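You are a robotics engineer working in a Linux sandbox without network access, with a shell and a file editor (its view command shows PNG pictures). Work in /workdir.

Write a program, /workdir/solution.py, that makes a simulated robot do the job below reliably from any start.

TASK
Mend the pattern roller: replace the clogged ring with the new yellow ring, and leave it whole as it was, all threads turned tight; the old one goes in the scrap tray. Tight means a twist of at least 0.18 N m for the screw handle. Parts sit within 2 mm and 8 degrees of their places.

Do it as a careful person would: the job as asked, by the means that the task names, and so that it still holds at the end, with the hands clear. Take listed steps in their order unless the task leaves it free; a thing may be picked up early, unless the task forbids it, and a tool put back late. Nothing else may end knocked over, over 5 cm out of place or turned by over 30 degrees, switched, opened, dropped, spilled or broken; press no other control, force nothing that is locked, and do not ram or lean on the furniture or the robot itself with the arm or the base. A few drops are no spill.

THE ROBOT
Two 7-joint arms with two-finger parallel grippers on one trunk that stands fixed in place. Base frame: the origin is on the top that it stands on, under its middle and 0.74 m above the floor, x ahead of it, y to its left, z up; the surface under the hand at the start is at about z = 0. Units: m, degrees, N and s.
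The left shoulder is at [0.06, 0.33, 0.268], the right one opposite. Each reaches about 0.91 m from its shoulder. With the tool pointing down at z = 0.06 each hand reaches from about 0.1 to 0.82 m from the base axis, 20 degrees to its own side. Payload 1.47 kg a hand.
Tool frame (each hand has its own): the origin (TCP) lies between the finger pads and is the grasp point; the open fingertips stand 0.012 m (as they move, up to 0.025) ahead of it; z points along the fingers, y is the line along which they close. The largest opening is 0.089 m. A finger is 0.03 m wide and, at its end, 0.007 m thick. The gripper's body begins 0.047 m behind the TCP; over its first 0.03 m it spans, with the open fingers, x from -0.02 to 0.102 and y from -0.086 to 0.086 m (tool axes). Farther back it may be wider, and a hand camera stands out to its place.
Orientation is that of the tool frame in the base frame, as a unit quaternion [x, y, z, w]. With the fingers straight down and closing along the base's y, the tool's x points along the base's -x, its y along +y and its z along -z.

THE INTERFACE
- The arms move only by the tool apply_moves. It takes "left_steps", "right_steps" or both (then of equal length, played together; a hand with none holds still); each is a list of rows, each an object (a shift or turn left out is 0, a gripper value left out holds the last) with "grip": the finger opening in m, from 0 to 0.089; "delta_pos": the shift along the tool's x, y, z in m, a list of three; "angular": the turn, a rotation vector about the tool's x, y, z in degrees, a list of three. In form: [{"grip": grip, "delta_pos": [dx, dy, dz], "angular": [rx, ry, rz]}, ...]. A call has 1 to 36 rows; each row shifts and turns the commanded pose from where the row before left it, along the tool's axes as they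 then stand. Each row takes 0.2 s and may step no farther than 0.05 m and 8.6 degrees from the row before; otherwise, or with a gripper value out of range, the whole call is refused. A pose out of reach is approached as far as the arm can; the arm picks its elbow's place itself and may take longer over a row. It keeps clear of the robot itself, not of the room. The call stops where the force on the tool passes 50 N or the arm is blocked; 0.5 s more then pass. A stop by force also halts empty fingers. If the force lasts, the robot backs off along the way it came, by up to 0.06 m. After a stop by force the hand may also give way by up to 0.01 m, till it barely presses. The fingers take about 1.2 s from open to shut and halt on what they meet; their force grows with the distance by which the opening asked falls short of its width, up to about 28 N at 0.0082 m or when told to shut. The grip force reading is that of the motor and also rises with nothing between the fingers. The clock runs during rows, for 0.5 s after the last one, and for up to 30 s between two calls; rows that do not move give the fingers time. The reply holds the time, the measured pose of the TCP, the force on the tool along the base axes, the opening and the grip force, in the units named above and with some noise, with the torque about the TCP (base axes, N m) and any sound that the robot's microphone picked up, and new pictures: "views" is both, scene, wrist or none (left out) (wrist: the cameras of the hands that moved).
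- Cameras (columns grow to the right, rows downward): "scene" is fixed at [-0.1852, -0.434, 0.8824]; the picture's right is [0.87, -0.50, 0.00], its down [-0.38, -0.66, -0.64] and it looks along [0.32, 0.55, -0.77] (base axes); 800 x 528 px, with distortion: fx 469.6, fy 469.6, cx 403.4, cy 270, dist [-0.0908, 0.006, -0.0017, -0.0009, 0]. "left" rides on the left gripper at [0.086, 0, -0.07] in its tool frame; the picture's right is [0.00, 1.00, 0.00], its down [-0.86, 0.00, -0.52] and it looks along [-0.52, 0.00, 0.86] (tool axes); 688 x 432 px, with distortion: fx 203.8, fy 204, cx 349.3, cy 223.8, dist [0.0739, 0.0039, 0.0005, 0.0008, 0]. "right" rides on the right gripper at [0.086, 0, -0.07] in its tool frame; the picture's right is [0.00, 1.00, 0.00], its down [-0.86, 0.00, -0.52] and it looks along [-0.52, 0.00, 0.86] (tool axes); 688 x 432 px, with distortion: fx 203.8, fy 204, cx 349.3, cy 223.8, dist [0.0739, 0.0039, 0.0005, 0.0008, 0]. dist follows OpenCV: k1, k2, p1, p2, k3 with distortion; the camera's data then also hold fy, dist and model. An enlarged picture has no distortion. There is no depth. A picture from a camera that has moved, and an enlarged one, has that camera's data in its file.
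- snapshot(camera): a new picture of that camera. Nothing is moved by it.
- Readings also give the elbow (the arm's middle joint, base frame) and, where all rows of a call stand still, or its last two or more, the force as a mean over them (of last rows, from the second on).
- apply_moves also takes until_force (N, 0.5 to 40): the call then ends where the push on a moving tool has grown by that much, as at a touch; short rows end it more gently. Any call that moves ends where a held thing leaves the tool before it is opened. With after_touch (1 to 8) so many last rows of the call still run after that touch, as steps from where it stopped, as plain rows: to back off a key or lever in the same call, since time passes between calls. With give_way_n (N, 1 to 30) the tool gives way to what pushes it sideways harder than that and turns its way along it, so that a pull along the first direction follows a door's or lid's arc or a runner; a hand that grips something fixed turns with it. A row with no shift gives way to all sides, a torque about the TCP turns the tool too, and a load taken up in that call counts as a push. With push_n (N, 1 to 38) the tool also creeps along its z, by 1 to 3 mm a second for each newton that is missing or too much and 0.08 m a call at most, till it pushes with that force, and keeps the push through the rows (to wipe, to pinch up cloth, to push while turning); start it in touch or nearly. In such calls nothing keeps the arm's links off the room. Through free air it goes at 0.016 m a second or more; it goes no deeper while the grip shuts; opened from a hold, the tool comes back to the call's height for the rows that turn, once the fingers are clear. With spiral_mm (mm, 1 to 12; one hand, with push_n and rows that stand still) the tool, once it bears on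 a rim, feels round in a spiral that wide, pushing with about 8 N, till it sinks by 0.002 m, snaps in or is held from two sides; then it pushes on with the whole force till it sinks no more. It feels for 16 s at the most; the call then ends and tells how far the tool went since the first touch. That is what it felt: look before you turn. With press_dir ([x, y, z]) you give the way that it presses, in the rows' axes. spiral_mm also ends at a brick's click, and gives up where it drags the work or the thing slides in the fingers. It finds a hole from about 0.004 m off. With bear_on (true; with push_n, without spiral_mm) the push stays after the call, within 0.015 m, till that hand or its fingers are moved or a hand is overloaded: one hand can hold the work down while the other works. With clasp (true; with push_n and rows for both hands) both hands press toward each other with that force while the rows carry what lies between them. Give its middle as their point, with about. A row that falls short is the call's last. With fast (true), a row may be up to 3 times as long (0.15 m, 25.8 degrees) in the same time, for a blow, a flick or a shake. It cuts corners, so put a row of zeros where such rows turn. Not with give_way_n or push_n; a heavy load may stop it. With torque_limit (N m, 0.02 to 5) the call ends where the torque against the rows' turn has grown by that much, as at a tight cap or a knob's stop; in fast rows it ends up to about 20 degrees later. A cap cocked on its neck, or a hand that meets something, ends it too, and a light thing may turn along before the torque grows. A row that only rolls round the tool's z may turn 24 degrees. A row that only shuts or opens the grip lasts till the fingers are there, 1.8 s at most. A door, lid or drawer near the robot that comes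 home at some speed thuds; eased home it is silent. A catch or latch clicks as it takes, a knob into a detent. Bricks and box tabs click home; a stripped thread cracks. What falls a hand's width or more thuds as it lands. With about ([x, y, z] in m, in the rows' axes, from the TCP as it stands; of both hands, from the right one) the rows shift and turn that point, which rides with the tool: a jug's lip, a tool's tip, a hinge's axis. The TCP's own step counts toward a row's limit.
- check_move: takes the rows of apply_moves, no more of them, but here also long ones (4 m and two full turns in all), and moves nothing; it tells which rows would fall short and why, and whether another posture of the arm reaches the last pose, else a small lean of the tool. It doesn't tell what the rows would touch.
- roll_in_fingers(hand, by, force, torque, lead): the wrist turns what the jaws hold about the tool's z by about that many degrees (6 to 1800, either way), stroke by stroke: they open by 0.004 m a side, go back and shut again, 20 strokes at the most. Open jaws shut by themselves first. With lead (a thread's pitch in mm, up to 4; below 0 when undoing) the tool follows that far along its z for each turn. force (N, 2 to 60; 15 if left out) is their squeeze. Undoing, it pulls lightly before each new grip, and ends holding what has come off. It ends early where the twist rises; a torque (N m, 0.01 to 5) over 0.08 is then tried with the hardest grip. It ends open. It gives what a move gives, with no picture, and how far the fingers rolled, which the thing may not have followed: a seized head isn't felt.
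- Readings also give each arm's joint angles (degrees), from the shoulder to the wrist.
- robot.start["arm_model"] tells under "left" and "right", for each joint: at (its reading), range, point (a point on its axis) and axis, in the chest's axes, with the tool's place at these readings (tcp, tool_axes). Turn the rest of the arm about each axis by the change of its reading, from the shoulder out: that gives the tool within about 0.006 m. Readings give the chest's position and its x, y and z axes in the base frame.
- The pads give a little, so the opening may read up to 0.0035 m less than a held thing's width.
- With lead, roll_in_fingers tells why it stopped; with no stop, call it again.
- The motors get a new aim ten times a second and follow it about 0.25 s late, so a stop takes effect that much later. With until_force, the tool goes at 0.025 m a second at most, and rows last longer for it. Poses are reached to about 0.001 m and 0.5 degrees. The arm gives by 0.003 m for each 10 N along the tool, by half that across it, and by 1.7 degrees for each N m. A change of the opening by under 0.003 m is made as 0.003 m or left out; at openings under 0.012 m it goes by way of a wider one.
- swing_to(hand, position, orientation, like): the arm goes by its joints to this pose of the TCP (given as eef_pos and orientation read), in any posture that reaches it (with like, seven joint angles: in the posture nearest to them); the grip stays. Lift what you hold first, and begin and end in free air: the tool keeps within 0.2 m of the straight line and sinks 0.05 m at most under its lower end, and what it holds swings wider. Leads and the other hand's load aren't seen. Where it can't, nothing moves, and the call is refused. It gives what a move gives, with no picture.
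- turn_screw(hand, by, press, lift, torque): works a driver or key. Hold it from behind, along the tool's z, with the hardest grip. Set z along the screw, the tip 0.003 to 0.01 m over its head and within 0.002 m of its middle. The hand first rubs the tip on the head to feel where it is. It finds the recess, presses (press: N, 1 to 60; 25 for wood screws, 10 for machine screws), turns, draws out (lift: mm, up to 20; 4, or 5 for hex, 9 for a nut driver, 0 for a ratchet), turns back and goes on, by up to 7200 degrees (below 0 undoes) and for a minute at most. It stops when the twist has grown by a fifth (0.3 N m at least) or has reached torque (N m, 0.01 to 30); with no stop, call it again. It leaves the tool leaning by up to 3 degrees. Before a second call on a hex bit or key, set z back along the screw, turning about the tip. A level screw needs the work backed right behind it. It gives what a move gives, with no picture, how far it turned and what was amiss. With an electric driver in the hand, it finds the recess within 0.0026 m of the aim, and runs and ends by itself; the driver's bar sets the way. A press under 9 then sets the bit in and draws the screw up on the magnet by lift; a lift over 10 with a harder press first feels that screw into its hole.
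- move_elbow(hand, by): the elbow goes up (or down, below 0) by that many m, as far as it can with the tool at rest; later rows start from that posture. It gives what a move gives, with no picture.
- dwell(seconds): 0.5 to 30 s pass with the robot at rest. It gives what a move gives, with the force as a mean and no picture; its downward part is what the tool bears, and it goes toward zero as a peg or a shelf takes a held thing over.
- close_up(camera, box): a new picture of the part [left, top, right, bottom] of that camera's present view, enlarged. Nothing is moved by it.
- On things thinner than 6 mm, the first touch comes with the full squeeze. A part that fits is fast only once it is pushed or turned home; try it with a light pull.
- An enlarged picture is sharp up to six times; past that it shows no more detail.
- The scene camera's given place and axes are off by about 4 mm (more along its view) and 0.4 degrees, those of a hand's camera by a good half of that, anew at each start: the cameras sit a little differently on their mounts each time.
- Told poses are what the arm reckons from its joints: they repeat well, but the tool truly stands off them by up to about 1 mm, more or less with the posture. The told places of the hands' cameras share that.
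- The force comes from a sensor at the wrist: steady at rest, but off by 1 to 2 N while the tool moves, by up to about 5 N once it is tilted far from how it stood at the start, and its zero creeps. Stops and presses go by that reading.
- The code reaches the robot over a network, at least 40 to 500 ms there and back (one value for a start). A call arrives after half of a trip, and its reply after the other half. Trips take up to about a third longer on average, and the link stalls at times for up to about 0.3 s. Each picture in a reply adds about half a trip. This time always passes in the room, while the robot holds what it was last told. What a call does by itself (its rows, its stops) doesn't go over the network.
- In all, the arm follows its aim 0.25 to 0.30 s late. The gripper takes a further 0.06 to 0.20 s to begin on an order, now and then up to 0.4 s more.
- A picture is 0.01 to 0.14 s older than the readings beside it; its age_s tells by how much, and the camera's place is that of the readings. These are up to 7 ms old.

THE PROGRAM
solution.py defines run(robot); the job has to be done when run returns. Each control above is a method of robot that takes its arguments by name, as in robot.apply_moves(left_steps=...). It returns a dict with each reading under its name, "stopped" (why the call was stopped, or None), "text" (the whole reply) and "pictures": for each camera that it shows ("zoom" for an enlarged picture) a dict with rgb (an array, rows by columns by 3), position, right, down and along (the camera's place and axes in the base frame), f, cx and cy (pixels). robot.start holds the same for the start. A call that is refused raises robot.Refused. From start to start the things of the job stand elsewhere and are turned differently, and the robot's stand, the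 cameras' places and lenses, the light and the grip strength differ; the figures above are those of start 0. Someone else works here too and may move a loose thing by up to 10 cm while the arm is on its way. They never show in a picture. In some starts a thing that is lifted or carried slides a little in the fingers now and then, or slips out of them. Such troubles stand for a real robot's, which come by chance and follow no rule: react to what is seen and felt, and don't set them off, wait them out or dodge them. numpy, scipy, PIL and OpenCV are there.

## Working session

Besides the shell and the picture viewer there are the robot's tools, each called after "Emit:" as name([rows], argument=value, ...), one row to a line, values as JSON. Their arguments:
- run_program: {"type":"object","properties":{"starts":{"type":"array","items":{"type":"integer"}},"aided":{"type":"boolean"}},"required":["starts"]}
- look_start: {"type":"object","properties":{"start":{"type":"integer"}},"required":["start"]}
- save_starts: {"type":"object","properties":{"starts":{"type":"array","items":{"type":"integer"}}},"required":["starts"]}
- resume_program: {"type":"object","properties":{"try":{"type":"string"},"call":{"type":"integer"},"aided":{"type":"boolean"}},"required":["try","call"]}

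Start 0 reads:
clock: 0.0
left_eef_pos: [0.3726, 0.4794, 0.3426]
left_orientation: [0.0, 1.0, -0.001, -0.002]
left_force: [0.0, 0.0, 0.0]
left_ft_torque: [0.0, 0.0, 0.0]
left_width: 0.0888
left_grip_force: 0.0
left_joint angles: [-37.2, -25.9, 9.0, 122.6, 3.9, 83.2, 150.5]
left_elbow: [-0.0001, 0.2739, 0.5541]
right_eef_pos: [0.3186, 0.0324, 0.4176]
right_orientation: [0.0, 1.0, 0.0, 0.0]
right_force: [0.0, 0.0, 0.0]
right_ft_torque: [0.0, 0.0, 0.0]
right_width: 0.0888
right_grip_force: 0.0
right_joint angles: [40.8, -3.9, 12.9, 89.9, 0.9, 93.9, -126.3]
right_elbow: [0.076, -0.3009, 0.564]
chest position: [0.0001, -0.0001, 0.2679]
chest axes: [[1.0, -0.0002, 0.0], [0.0002, 1.0, 0.0], [0.0, 0.0, 1.0]]
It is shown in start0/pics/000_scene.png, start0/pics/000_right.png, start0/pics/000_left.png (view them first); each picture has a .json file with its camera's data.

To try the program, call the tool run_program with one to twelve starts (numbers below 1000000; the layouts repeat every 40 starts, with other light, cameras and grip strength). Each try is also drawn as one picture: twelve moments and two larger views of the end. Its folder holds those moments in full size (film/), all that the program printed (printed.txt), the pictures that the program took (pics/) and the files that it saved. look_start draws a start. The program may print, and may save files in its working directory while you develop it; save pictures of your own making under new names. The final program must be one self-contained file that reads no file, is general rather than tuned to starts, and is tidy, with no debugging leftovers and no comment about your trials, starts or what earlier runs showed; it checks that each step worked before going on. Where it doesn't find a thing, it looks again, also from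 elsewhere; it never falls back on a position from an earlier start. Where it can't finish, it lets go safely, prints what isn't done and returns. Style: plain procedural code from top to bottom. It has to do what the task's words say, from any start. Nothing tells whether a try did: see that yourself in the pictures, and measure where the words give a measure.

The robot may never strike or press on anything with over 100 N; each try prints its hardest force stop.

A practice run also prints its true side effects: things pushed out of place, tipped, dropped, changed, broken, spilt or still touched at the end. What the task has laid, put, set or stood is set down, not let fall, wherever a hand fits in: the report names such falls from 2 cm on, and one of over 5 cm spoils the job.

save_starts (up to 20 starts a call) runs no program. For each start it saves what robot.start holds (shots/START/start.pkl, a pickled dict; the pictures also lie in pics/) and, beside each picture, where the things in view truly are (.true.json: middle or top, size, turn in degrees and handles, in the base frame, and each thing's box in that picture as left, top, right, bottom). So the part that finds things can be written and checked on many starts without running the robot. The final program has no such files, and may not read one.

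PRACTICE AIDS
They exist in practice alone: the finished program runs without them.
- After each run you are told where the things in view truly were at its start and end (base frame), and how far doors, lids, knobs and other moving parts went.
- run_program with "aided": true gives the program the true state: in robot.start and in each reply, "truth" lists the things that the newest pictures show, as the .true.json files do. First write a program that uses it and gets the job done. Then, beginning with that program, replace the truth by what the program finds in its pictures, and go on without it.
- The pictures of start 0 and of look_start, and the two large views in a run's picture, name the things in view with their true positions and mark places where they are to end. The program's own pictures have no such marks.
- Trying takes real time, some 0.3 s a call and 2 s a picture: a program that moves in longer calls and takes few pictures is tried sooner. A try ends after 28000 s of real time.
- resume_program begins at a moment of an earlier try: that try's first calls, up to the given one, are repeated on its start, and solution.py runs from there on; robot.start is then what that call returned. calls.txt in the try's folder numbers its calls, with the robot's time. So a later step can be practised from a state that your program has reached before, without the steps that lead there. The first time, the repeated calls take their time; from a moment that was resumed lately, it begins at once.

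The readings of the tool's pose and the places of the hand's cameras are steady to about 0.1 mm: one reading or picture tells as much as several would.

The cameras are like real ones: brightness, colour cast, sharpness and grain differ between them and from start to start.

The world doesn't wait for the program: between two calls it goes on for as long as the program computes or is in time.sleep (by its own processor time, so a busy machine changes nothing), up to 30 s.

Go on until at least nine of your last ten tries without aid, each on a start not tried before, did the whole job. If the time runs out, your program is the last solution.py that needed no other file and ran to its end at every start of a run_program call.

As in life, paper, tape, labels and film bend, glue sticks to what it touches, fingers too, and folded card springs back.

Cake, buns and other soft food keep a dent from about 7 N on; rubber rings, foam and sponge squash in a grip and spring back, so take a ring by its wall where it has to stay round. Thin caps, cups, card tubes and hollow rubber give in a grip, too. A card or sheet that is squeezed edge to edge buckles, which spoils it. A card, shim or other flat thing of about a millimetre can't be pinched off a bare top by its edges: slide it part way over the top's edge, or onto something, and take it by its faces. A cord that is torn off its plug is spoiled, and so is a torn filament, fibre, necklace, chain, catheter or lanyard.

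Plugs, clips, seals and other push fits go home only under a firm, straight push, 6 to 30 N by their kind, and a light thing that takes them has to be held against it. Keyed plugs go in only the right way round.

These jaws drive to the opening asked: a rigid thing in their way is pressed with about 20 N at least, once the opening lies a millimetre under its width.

```bash
cd /workdir; ls -laR . | head -50; cat start0/pics/*.json; nproc; free -g; python3 -c "import numpy, scipy, cv2, PIL; print(numpy.__version__, scipy.__version__, cv2.__version__, PIL.__version__)"; python3 --version
```

```text
.:
total 16
drwxr-xr-x  4 agent agent 4096 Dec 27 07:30 .
drwxr-xr-x 22 root  root  4096 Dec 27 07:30 ..
drwxr-xr-x  2 agent agent 4096 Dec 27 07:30 pics
drwxr-xr-x  3 agent agent 4096 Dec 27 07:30 start0

./pics:
total 8
drwxr-xr-x 2 agent agent 4096 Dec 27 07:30 .
drwxr-xr-x 4 agent agent 4096 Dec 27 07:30 ..

./start0:
total 12
drwxr-xr-x 3 agent agent 4096 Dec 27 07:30 .
drwxr-xr-x 4 agent agent 4096 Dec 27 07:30 ..
drwxr-xr-x 2 agent agent 4096 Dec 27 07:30 pics

./start0/pics:
total 1556
drwxr-xr-x 2 agent agent   4096 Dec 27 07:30 .
drwxr-xr-x 3 agent agent   4096 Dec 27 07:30 ..
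-rw-r--r-- 1 agent agent    270 Jan  1  1970 000_left.json
-rw-r--r-- 1 agent agent 449507 Jan  1  1970 000_left.png
-rw-r--r-- 1 agent agent    274 Jan  1  1970 000_right.json
-rw-r--r-- 1 agent agent 469973 Jan  1  1970 000_right.png
-rw-r--r-- 1 agent agent    277 Jan  1  1970 000_scene.json
-rw-r--r-- 1 agent agent 648046 Jan  1  1970 000_scene.png
{"position": [0.2878, 0.4781, 0.4133], "right": [0.001, 1.0, -0.0016], "down": [0.8579, -0.0, 0.5139], "along": [0.5139, -0.0018, -0.8579], "f": 203.8, "cx": 349.3, "cy": 223.8, "fy": 204.0, "dist": [0.0739, 0.0039, 0.0005, 0.0008, 0], "model": "radial", "age_s": 0.043}{"position": [0.2324, 0.0317, 0.4888], "right": [0.0005, 1.0, -0.0005], "down": [0.8565, -0.0002, 0.5162], "along": [0.5162, -0.0006, -0.8565], "f": 203.8, "cx": 349.3, "cy": 223.8, "fy": 204.0, "dist": [0.0739, 0.0039, 0.0005, 0.0008, 0], "model": "radial", "age_s": 0.032}{"position": [-0.1852, -0.434, 0.8824], "right": [0.8656, -0.5008, 0.0], "down": [-0.3846, -0.6648, -0.6404], "along": [0.3207, 0.5543, -0.768], "f": 469.6, "cx": 403.4, "cy": 270.0, "fy": 469.6, "dist": [-0.0908, 0.006, -0.0017, -0.0009, 0], "model": "radial", "age_s": 0.046}2
               total        used        free      shared  buff/cache   available
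Mem:               3           0           3           0           0           3
Swap:              0           0           0
2.3.5 1.16.1 4.12.0 12.3.0
Python 3.13.15
```

View /workdir/start0/pics/000_scene.png

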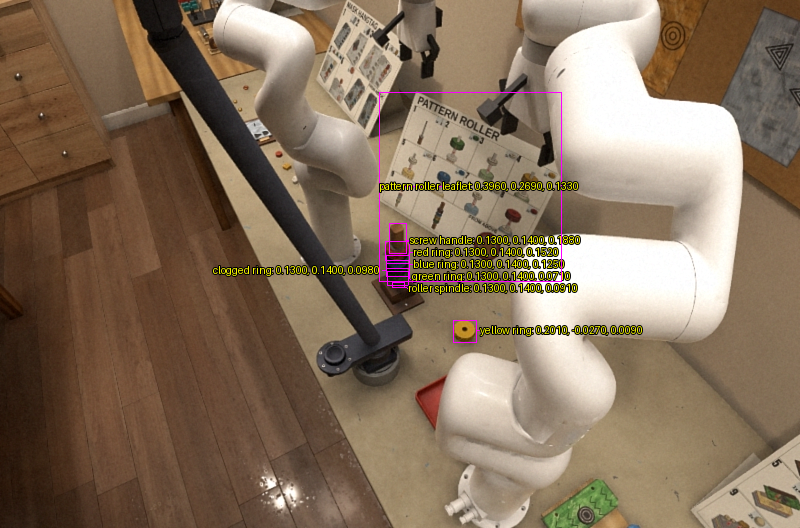

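View /workdir/start0/pics/000_right.png

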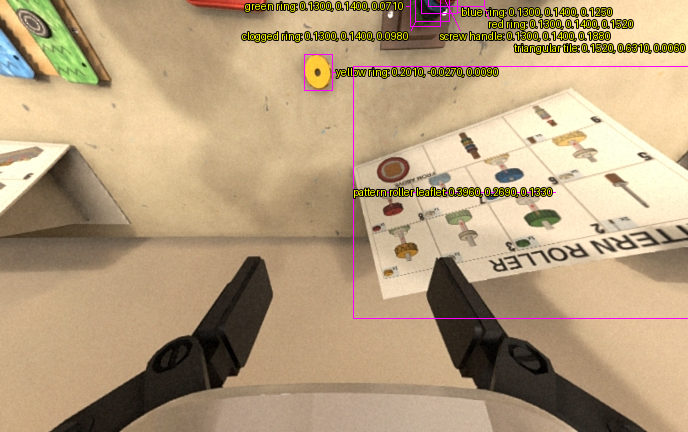

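View /workdir/start0/pics/000_left.png

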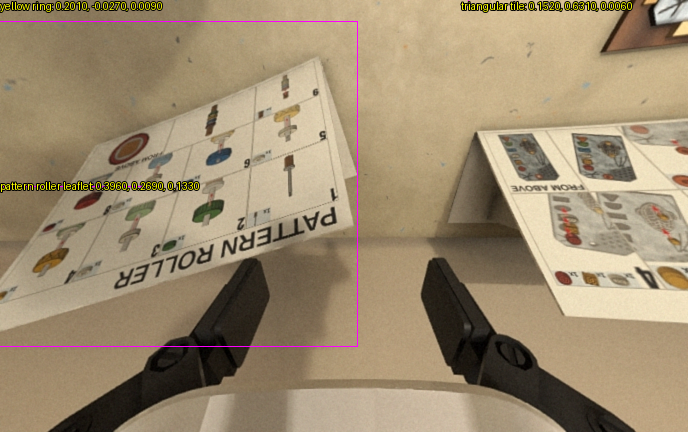

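Emit:
save_starts(starts=[0,1,2,3,4,5,6,7,8,9,10,11,12,13,14,15,16,17,18,19])

```text
shots/0: start.pkl, pics/000_scene.true.json, pics/000_right.true.json, pics/000_left.true.json
shots/1: start.pkl, pics/000_scene.true.json, pics/000_right.true.json, pics/000_left.true.json
shots/2: start.pkl, pics/000_scene.true.json, pics/000_right.true.json, pics/000_left.true.json
shots/3: start.pkl, pics/000_scene.true.json, pics/000_right.true.json, pics/000_left.true.json
shots/4: start.pkl, pics/000_scene.true.json, pics/000_right.true.json, pics/000_left.true.json
shots/5: start.pkl, pics/000_scene.true.json, pics/000_right.true.json, pics/000_left.true.json
shots/6: start.pkl, pics/000_scene.true.json, pics/000_right.true.json, pics/000_left.true.json
shots/7: start.pkl, pics/000_scene.true.json, pics/000_right.true.json, pics/000_left.true.json
shots/8: start.pkl, pics/000_scene.true.json, pics/000_right.true.json, pics/000_left.true.json
shots/9: start.pkl, pics/000_scene.true.json, pics/000_right.true.json, pics/000_left.true.json
shots/10: start.pkl, pics/000_scene.true.json, pics/000_right.true.json, pics/000_left.true.json
shots/11: start.pkl, pics/000_scene.true.json, pics/000_right.true.json, pics/000_left.true.json
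shots/12: start.pkl, pics/000_scene.true.json, pics/000_right.true.json, pics/000_left.true.json
shots/13: start.pkl, pics/000_scene.true.json, pics/000_right.true.json, pics/000_left.true.json
shots/14: start.pkl, pics/000_scene.true.json, pics/000_right.true.json, pics/000_left.true.json
shots/15: start.pkl, pics/000_scene.true.json, pics/000_right.true.json, pics/000_left.true.json
shots/16: start.pkl, pics/000_scene.true.json, pics/000_right.true.json, pics/000_left.true.json
shots/17: start.pkl, pics/000_scene.true.json, pics/000_right.true.json, pics/000_left.true.json
shots/18: start.pkl, pics/000_scene.true.json, pics/000_right.true.json, pics/000_left.true.json
shots/19: start.pkl, pics/000_scene.true.json, pics/000_right.true.json, pics/000_left.true.json
```

Emit:
look_start(start=1)

```text
clock: 0.0
left_eef_pos: [0.3692, 0.5238, 0.324]
left_orientation: [0.0, 1.0, 0.0, 0.0]
left_force: [0.0, 0.0, 0.0]
left_ft_torque: [0.0, 0.0, 0.0]
left_width: 0.0888
left_grip_force: 0.1
left_joint angles: [-47.9, -22.8, 12.8, 123.0, 5.0, 79.4, 143.1]
left_elbow: [0.0241, 0.2731, 0.558]
right_eef_pos: [0.3916, 0.0097, 0.3783]
right_orientation: [0.001, 1.0, 0.001, 0.0]
right_force: [0.0, 0.0, 0.0]
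right_ft_torque: [0.0, 0.0, 0.0]
right_width: 0.0888
right_grip_force: 0.1
right_joint angles: [40.8, 0.2, 4.9, 92.0, 0.0, 87.7, -134.3]
right_elbow: [0.097, -0.2922, 0.5608]
chest position: [0.0001, -0.0001, 0.2681]
chest axes: [[1.0, -0.0002, 0.0], [0.0002, 1.0, 0.0], [0.0, 0.0, 1.0]]
pictures: runs/002_start1/pics/000_scene.png, runs/002_start1/pics/000_right.png, runs/002_start1/pics/000_left.png
```

Emit:
save_starts(starts=[20,21,22,23,24,25,26,27,28,29,30,31,32,33,34,35,36,37,38,39])

```text
shots/20: start.pkl, pics/000_scene.true.json, pics/000_right.true.json, pics/000_left.true.json
shots/21: start.pkl, pics/000_scene.true.json, pics/000_right.true.json, pics/000_left.true.json
shots/22: start.pkl, pics/000_scene.true.json, pics/000_right.true.json, pics/000_left.true.json
shots/23: start.pkl, pics/000_scene.true.json, pics/000_right.true.json, pics/000_left.true.json
shots/24: start.pkl, pics/000_scene.true.json, pics/000_right.true.json, pics/000_left.true.json
shots/25: start.pkl, pics/000_scene.true.json, pics/000_right.true.json, pics/000_left.true.json
shots/26: start.pkl, pics/000_scene.true.json, pics/000_right.true.json, pics/000_left.true.json
shots/27: start.pkl, pics/000_scene.true.json, pics/000_right.true.json, pics/000_left.true.json
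shots/28: start.pkl, pics/000_scene.true.json, pics/000_right.true.json, pics/000_left.true.json
shots/29: start.pkl, pics/000_scene.true.json, pics/000_right.true.json, pics/000_left.true.json
shots/30: start.pkl, pics/000_scene.true.json, pics/000_right.true.json, pics/000_left.true.json
shots/31: start.pkl, pics/000_scene.true.json, pics/000_right.true.json, pics/000_left.true.json
shots/32: start.pkl, pics/000_scene.true.json, pics/000_right.true.json, pics/000_left.true.json
shots/33: start.pkl, pics/000_scene.true.json, pics/000_right.true.json, pics/000_left.true.json
shots/34: start.pkl, pics/000_scene.true.json, pics/000_right.true.json, pics/000_left.true.json
shots/35: start.pkl, pics/000_scene.true.json, pics/000_right.true.json, pics/000_left.true.json
shots/36: start.pkl, pics/000_scene.true.json, pics/000_right.true.json, pics/000_left.true.json
shots/37: start.pkl, pics/000_scene.true.json, pics/000_right.true.json, pics/000_left.true.json
shots/38: start.pkl, pics/000_scene.true.json, pics/000_right.true.json, pics/000_left.true.json
shots/39: start.pkl, pics/000_scene.true.json, pics/000_right.true.json, pics/000_left.true.json
```

```bash
cd /workdir; ls shots/0 shots/0/pics; cat shots/0/pics/000_scene.true.json; echo; python3 -c "
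import pickle
d=pickle.load(open('shots/0/start.pkl','rb'))
for k,v in d.items():
    if k=='pictures':
        for c,p in v.items(): print(c,{a:(b if a!='rgb' else b.shape) for a,b in p.items()})
    else: print(k,':',v)
"
```

```text
shots/0:
pics
start.pkl

shots/0/pics:
000_left.json
000_left.png
000_left.true.json
000_right.json
000_right.png
000_right.true.json
000_scene.json
000_scene.png
000_scene.true.json
{"time_s": 0.0, "things": [{"name": "green ring", "centre": [0.13, 0.14, 0.071], "size": [0.048, 0.048, 0.018], "yaw": -90.0, "tilt": 0, "foot_top_z": [0.062, 0.08], "box": [387, 271, 408, 285]}, {"name": "yellow ring", "centre": [0.201, -0.027, 0.009], "size": [0.048, 0.048, 0.018], "yaw": -165.0, "tilt": 0, "foot_top_z": [0.0, 0.018], "box": [453, 320, 476, 342]}, {"name": "blue ring", "centre": [0.13, 0.14, 0.125], "size": [0.048, 0.048, 0.018], "yaw": -90.0, "tilt": 0, "foot_top_z": [0.116, 0.134], "box": [386, 255, 409, 268]}, {"name": "red ring", "centre": [0.13, 0.14, 0.152], "size": [0.048, 0.048, 0.018], "yaw": -90.0, "tilt": 0, "foot_top_z": [0.143, 0.161], "box": [385, 241, 409, 260]}, {"name": "screw handle", "centre": [0.13, 0.14, 0.188], "size": [0.036, 0.036, 0.054], "yaw": -90.0, "tilt": 0, "foot_top_z": [0.161, 0.215], "box": [389, 223, 406, 253]}, {"name": "clogged ring", "centre": [0.13, 0.14, 0.098], "size": [0.048, 0.048, 0.018], "yaw": -90.0, "tilt": 0, "foot_top_z": [0.089, 0.107], "box": [386, 263, 409, 276]}, {"name": "pattern roller leaflet", "centre": [0.396, 0.269, 0.133], "size": [0.42, 0.193, 0.265], "yaw": -71.0, "tilt": 0, "foot_top_z": [0.0, 0.265], "box": [379, 92, 561, 281]}, {"name": "roller spindle", "centre": [0.13, 0.14, 0.091], "size": [0.036, 0.036, 0.166], "yaw": -90.0, "tilt": 0, "foot_top_z": [0.008, 0.174], "box":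 [392, 282, 404, 287]}, {"name": "triangular tile", "centre": [0.152, 0.631, 0.006], "size": [0.025, 0.022, 0.011], "yaw": -70.0, "tilt": 0, "foot_top_z": [0.0, 0.011]}]}
stopped : None
text : clock: 0.0
left_eef_pos: [0.3726, 0.4794, 0.3426]
left_orientation: [0.0, 1.0, -0.001, -0.002]
left_force: [0.0, 0.0, 0.0]
left_ft_torque: [0.0, 0.0, 0.0]
left_width: 0.0888
left_grip_force: 0.0
left_joint angles: [-37.2, -25.9, 9.0, 122.6, 3.9, 83.2, 150.5]
left_elbow: [-0.0001, 0.2739, 0.5541]
right_eef_pos: [0.3186, 0.0324, 0.4176]
right_orientation: [0.0, 1.0, 0.0, 0.0]
right_force: [0.0, 0.0, 0.0]
right_ft_torque: [0.0, 0.0, 0.0]
right_width: 0.0888
right_grip_force: 0.0
right_joint angles: [40.8, -3.9, 12.9, 89.9, 0.9, 93.9, -126.3]
right_elbow: [0.076, -0.3009, 0.564]
chest position: [0.0001, -0.0001, 0.2679]
chest axes: [[1.0, -0.0002, 0.0], [0.0002, 1.0, 0.0], [0.0, 0.0, 1.0]]
clock : 0.0
left_eef_pos : [0.3726, 0.4794, 0.3426]
left_orientation : [0.0, 1.0, -0.001, -0.002]
left_force : [0.0, 0.0, 0.0]
left_ft_torque : [0.0, 0.0, 0.0]
left_width : 0.0888
left_grip_force : 0.0
left_joint angles : [-37.2, -25.9, 9.0, 122.6, 3.9, 83.2, 150.5]
left_elbow : [-0.0001, 0.2739, 0.5541]
right_eef_pos : [0.3186, 0.0324, 0.4176]
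right_orientation : [0.0, 1.0, 0.0, 0.0]
right_force : [0.0, 0.0, 0.0]
right_ft_torque : [0.0, 0.0, 0.0]
right_width : 0.0888
right_grip_force : 0.0
right_joint angles : [40.8, -3.9, 12.9, 89.9, 0.9, 93.9, -126.3]
right_elbow : [0.076, -0.3009, 0.564]
chest position : [0.0001, -0.0001, 0.2679]
chest axes : [[1.0, -0.0002, 0.0], [0.0002, 1.0, 0.0], [0.0, 0.0, 1.0]]
scene {'position': array([-0.1852, -0.434 ,  0.8824]), 'right': array([ 0.8656, -0.5008,  0.    ]), 'down': array([-0.3846, -0.6648, -0.6404]), 'along': array([ 0.3207,  0.5543, -0.768 ]), 'f': 469.6, 'cx': 403.4, 'cy': 270.0, 'fy': 469.6, 'dist': array([-0.0908,  0.006 , -0.0017, -0.0009,  0.    ]), 'model': 'radial', 'age_s': 0.046, 'rgb': (528, 800, 3)}
right {'position': array([0.2324, 0.0317, 0.4888]), 'right': array([ 5.e-04,  1.e+00, -5.e-04]), 'down': array([ 8.565e-01, -2.000e-04,  5.162e-01]), 'along': array([ 5.162e-01, -6.000e-04, -8.565e-01]), 'f': 203.8, 'cx': 349.3, 'cy': 223.8, 'fy': 204.0, 'dist': array([0.0739, 0.0039, 0.0005, 0.0008, 0.    ]), 'model': 'radial', 'age_s': 0.032, 'rgb': (432, 688, 3)}
left {'position': array([0.2878, 0.4781, 0.4133]), 'right': array([ 0.001 ,  1.    , -0.0016]), 'down': array([ 0.8579, -0.    ,  0.5139]), 'along': array([ 0.5139, -0.0018, -0.8579]), 'f': 203.8, 'cx': 349.3, 'cy': 223.8, 'fy': 204.0, 'dist': array([0.0739, 0.0039, 0.0005, 0.0008, 0.    ]), 'model': 'radial', 'age_s': 0.043, 'rgb': (432, 688, 3)}
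arm_model : {'left': {'at': [-37.19, -25.86, 9.02, 122.55, 3.93, 83.23, 150.46], 'range': [[-175.0, 175.0], [-116.0, 118.0], [-175.0, 175.0], [-3.0, 181.0], [-175.0, 175.0], [-95.0, 178.0], [-175.0, 175.0]], 'point': [[0.06, 0.33, 0.0], [0.06, 0.33, 0.0], [-0.0418, 0.2528, 0.2637], [0.0003, 0.2744, 0.2863], [0.3069, 0.442, 0.3216], [0.3069, 0.442, 0.3216], [0.3727, 0.4794, 0.2243]], 'axis': [[0.0, 0.0, -1.0], [-0.6045, 0.7966, 0.0], [0.3474, 0.2636, -0.8999], [-0.4846, 0.8721, 0.0684], [-0.8636, -0.4894, 0.1211], [-0.493, 0.87, 0.0004], [0.003, 0.0012, 1.0]], 'slides': [False, False, False, False, False, False, False], 'tcp': [0.3723, 0.4792, 0.0745], 'tool_axes': [[-1.0, 0.0, 0.003], [-0.0001, 1.0, -0.0012], [-0.003, -0.0012, -1.0]]}, 'right': {'at': [40.79, -3.94, 12.93, 89.93, 0.91, 93.92, -126.26], 'range': [[-175.0, 175.0], [-116.0, 118.0], [-175.0, 175.0], [-3.0, 181.0], [-175.0, 175.0], [-95.0, 178.0], [-175.0, 175.0]], 'point': [[0.06, -0.33, 0.0], [0.06, -0.33, 0.0], [0.0448, -0.3431, 0.2923], [0.0757, -0.3009, 0.2959], [0.2737, -0.0289, 0.3965], [0.2737, -0.0289, 0.3965], [0.3186, 0.0324, 0.2995]], 'axis': [[0.0, 0.0, 1.0], [-0.6533, 0.7571, 0.0], [-0.052, -0.0448, 0.9976], [-0.8057, 0.5921, -0.0154], [0.5899, 0.8046, 0.0682], [-0.8065, 0.5913, 0.0005], [-0.0005, 0.0001, -1.0]], 'slides': [False, False, False, False, False, False, False], 'tcp': [0.3185, 0.0324, 0.1497], 'tool_axes': [[-1.0, -0.0002, 0.0005], [-0.0002, 1.0, 0.0001], [-0.0005, 0.0001, -1.0]]}}
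```

View /workdir/runs/002_start1/pics/000_scene.png

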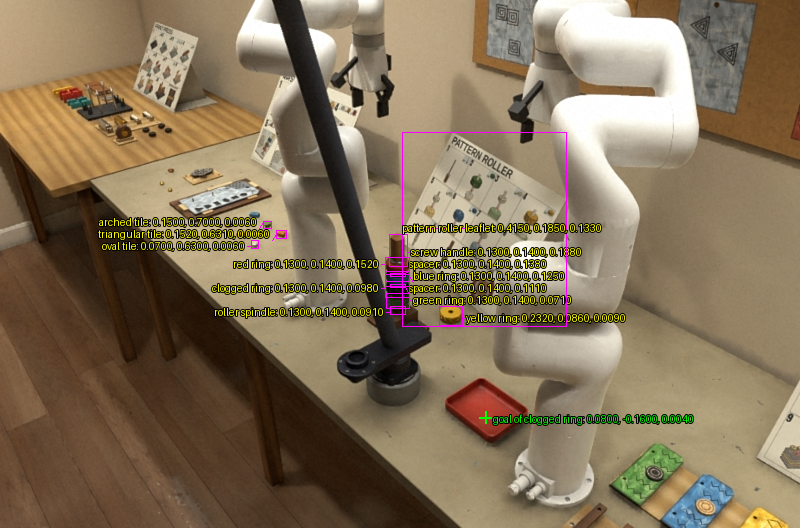

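```bash
cd /workdir; python3 -c "
import json,pickle
for s in range(40):
    th={}
    for c in ['scene','left','right']:
        d=json.load(open(f'shots/{s}/pics/000_{c}.true.json'))
        for t in d['things']:
            th[(t['name'],tuple(t['centre']))]=t
        if s<2: print([k for k in d if k!='things'])
    d=pickle.load(open(f'shots/{s}/start.pkl','rb'))
    print(s,d['left_eef_pos'],d['right_eef_pos'],d['pictures']['scene']['position'],d['pictures']['scene']['f'],d['pictures']['right']['f'],d['pictures']['left']['f'], d['chest position'])
    for k,t in sorted(th.items(),key=lambda kv:kv[0][1][2]):
        if 'tile' in k[0]: continue
        if s<4 or k[0] in('yellow ring','pattern roller leaflet','clogged ring','screw handle'): print('    ',k,t['size'],t['yaw'],t['foot_top_z'],{a:b for a,b in t.items() if a not in ('name','centre','size','yaw','foot_top_z','box','tilt')})
"
```

```text
['time_s']
['time_s']
['time_s']
0 [0.3726, 0.4794, 0.3426] [0.3186, 0.0324, 0.4176] [-0.1852 -0.434   0.8824] 469.6 203.8 203.8 [0.0001, -0.0001, 0.2679]
     ('yellow ring', (0.201, -0.027, 0.009)) [0.048, 0.048, 0.018] -165.0 [0.0, 0.018] {}
     ('green ring', (0.13, 0.14, 0.071)) [0.048, 0.048, 0.018] -90.0 [0.062, 0.08] {}
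     ('roller spindle', (0.13, 0.14, 0.091)) [0.036, 0.036, 0.166] -90.0 [0.008, 0.174] {}
     ('clogged ring', (0.13, 0.14, 0.098)) [0.048, 0.048, 0.018] -90.0 [0.089, 0.107] {}
     ('blue ring', (0.13, 0.14, 0.125)) [0.048, 0.048, 0.018] -90.0 [0.116, 0.134] {}
     ('pattern roller leaflet', (0.396, 0.269, 0.133)) [0.42, 0.193, 0.265] -71.0 [0.0, 0.265] {}
     ('red ring', (0.13, 0.14, 0.152)) [0.048, 0.048, 0.018] -90.0 [0.143, 0.161] {}
     ('screw handle', (0.13, 0.14, 0.188)) [0.036, 0.036, 0.054] -90.0 [0.161, 0.215] {}Traceback (most recent call last):
  File "<string>", line 8, in <module>
    th[(t['name'],tuple(t['centre']))]=t
                        ~^^^^^^^^^^
KeyError: 'centre'
```

```bash
cd /workdir; mkdir -p v; python3 -c "
from PIL import Image
for b in range(4):
    W=Image.new('RGB',(1600,1584//1))
    ims=[Image.open(f'shots/{s}/pics/000_scene.png') for s in range(b*6,b*6+6)]
    for i,im in enumerate(ims): W.paste(im,((i%2)*800,(i//2)*528))
    W.save(f'v/m{b}.png')
"
```

```text
(no output)
```

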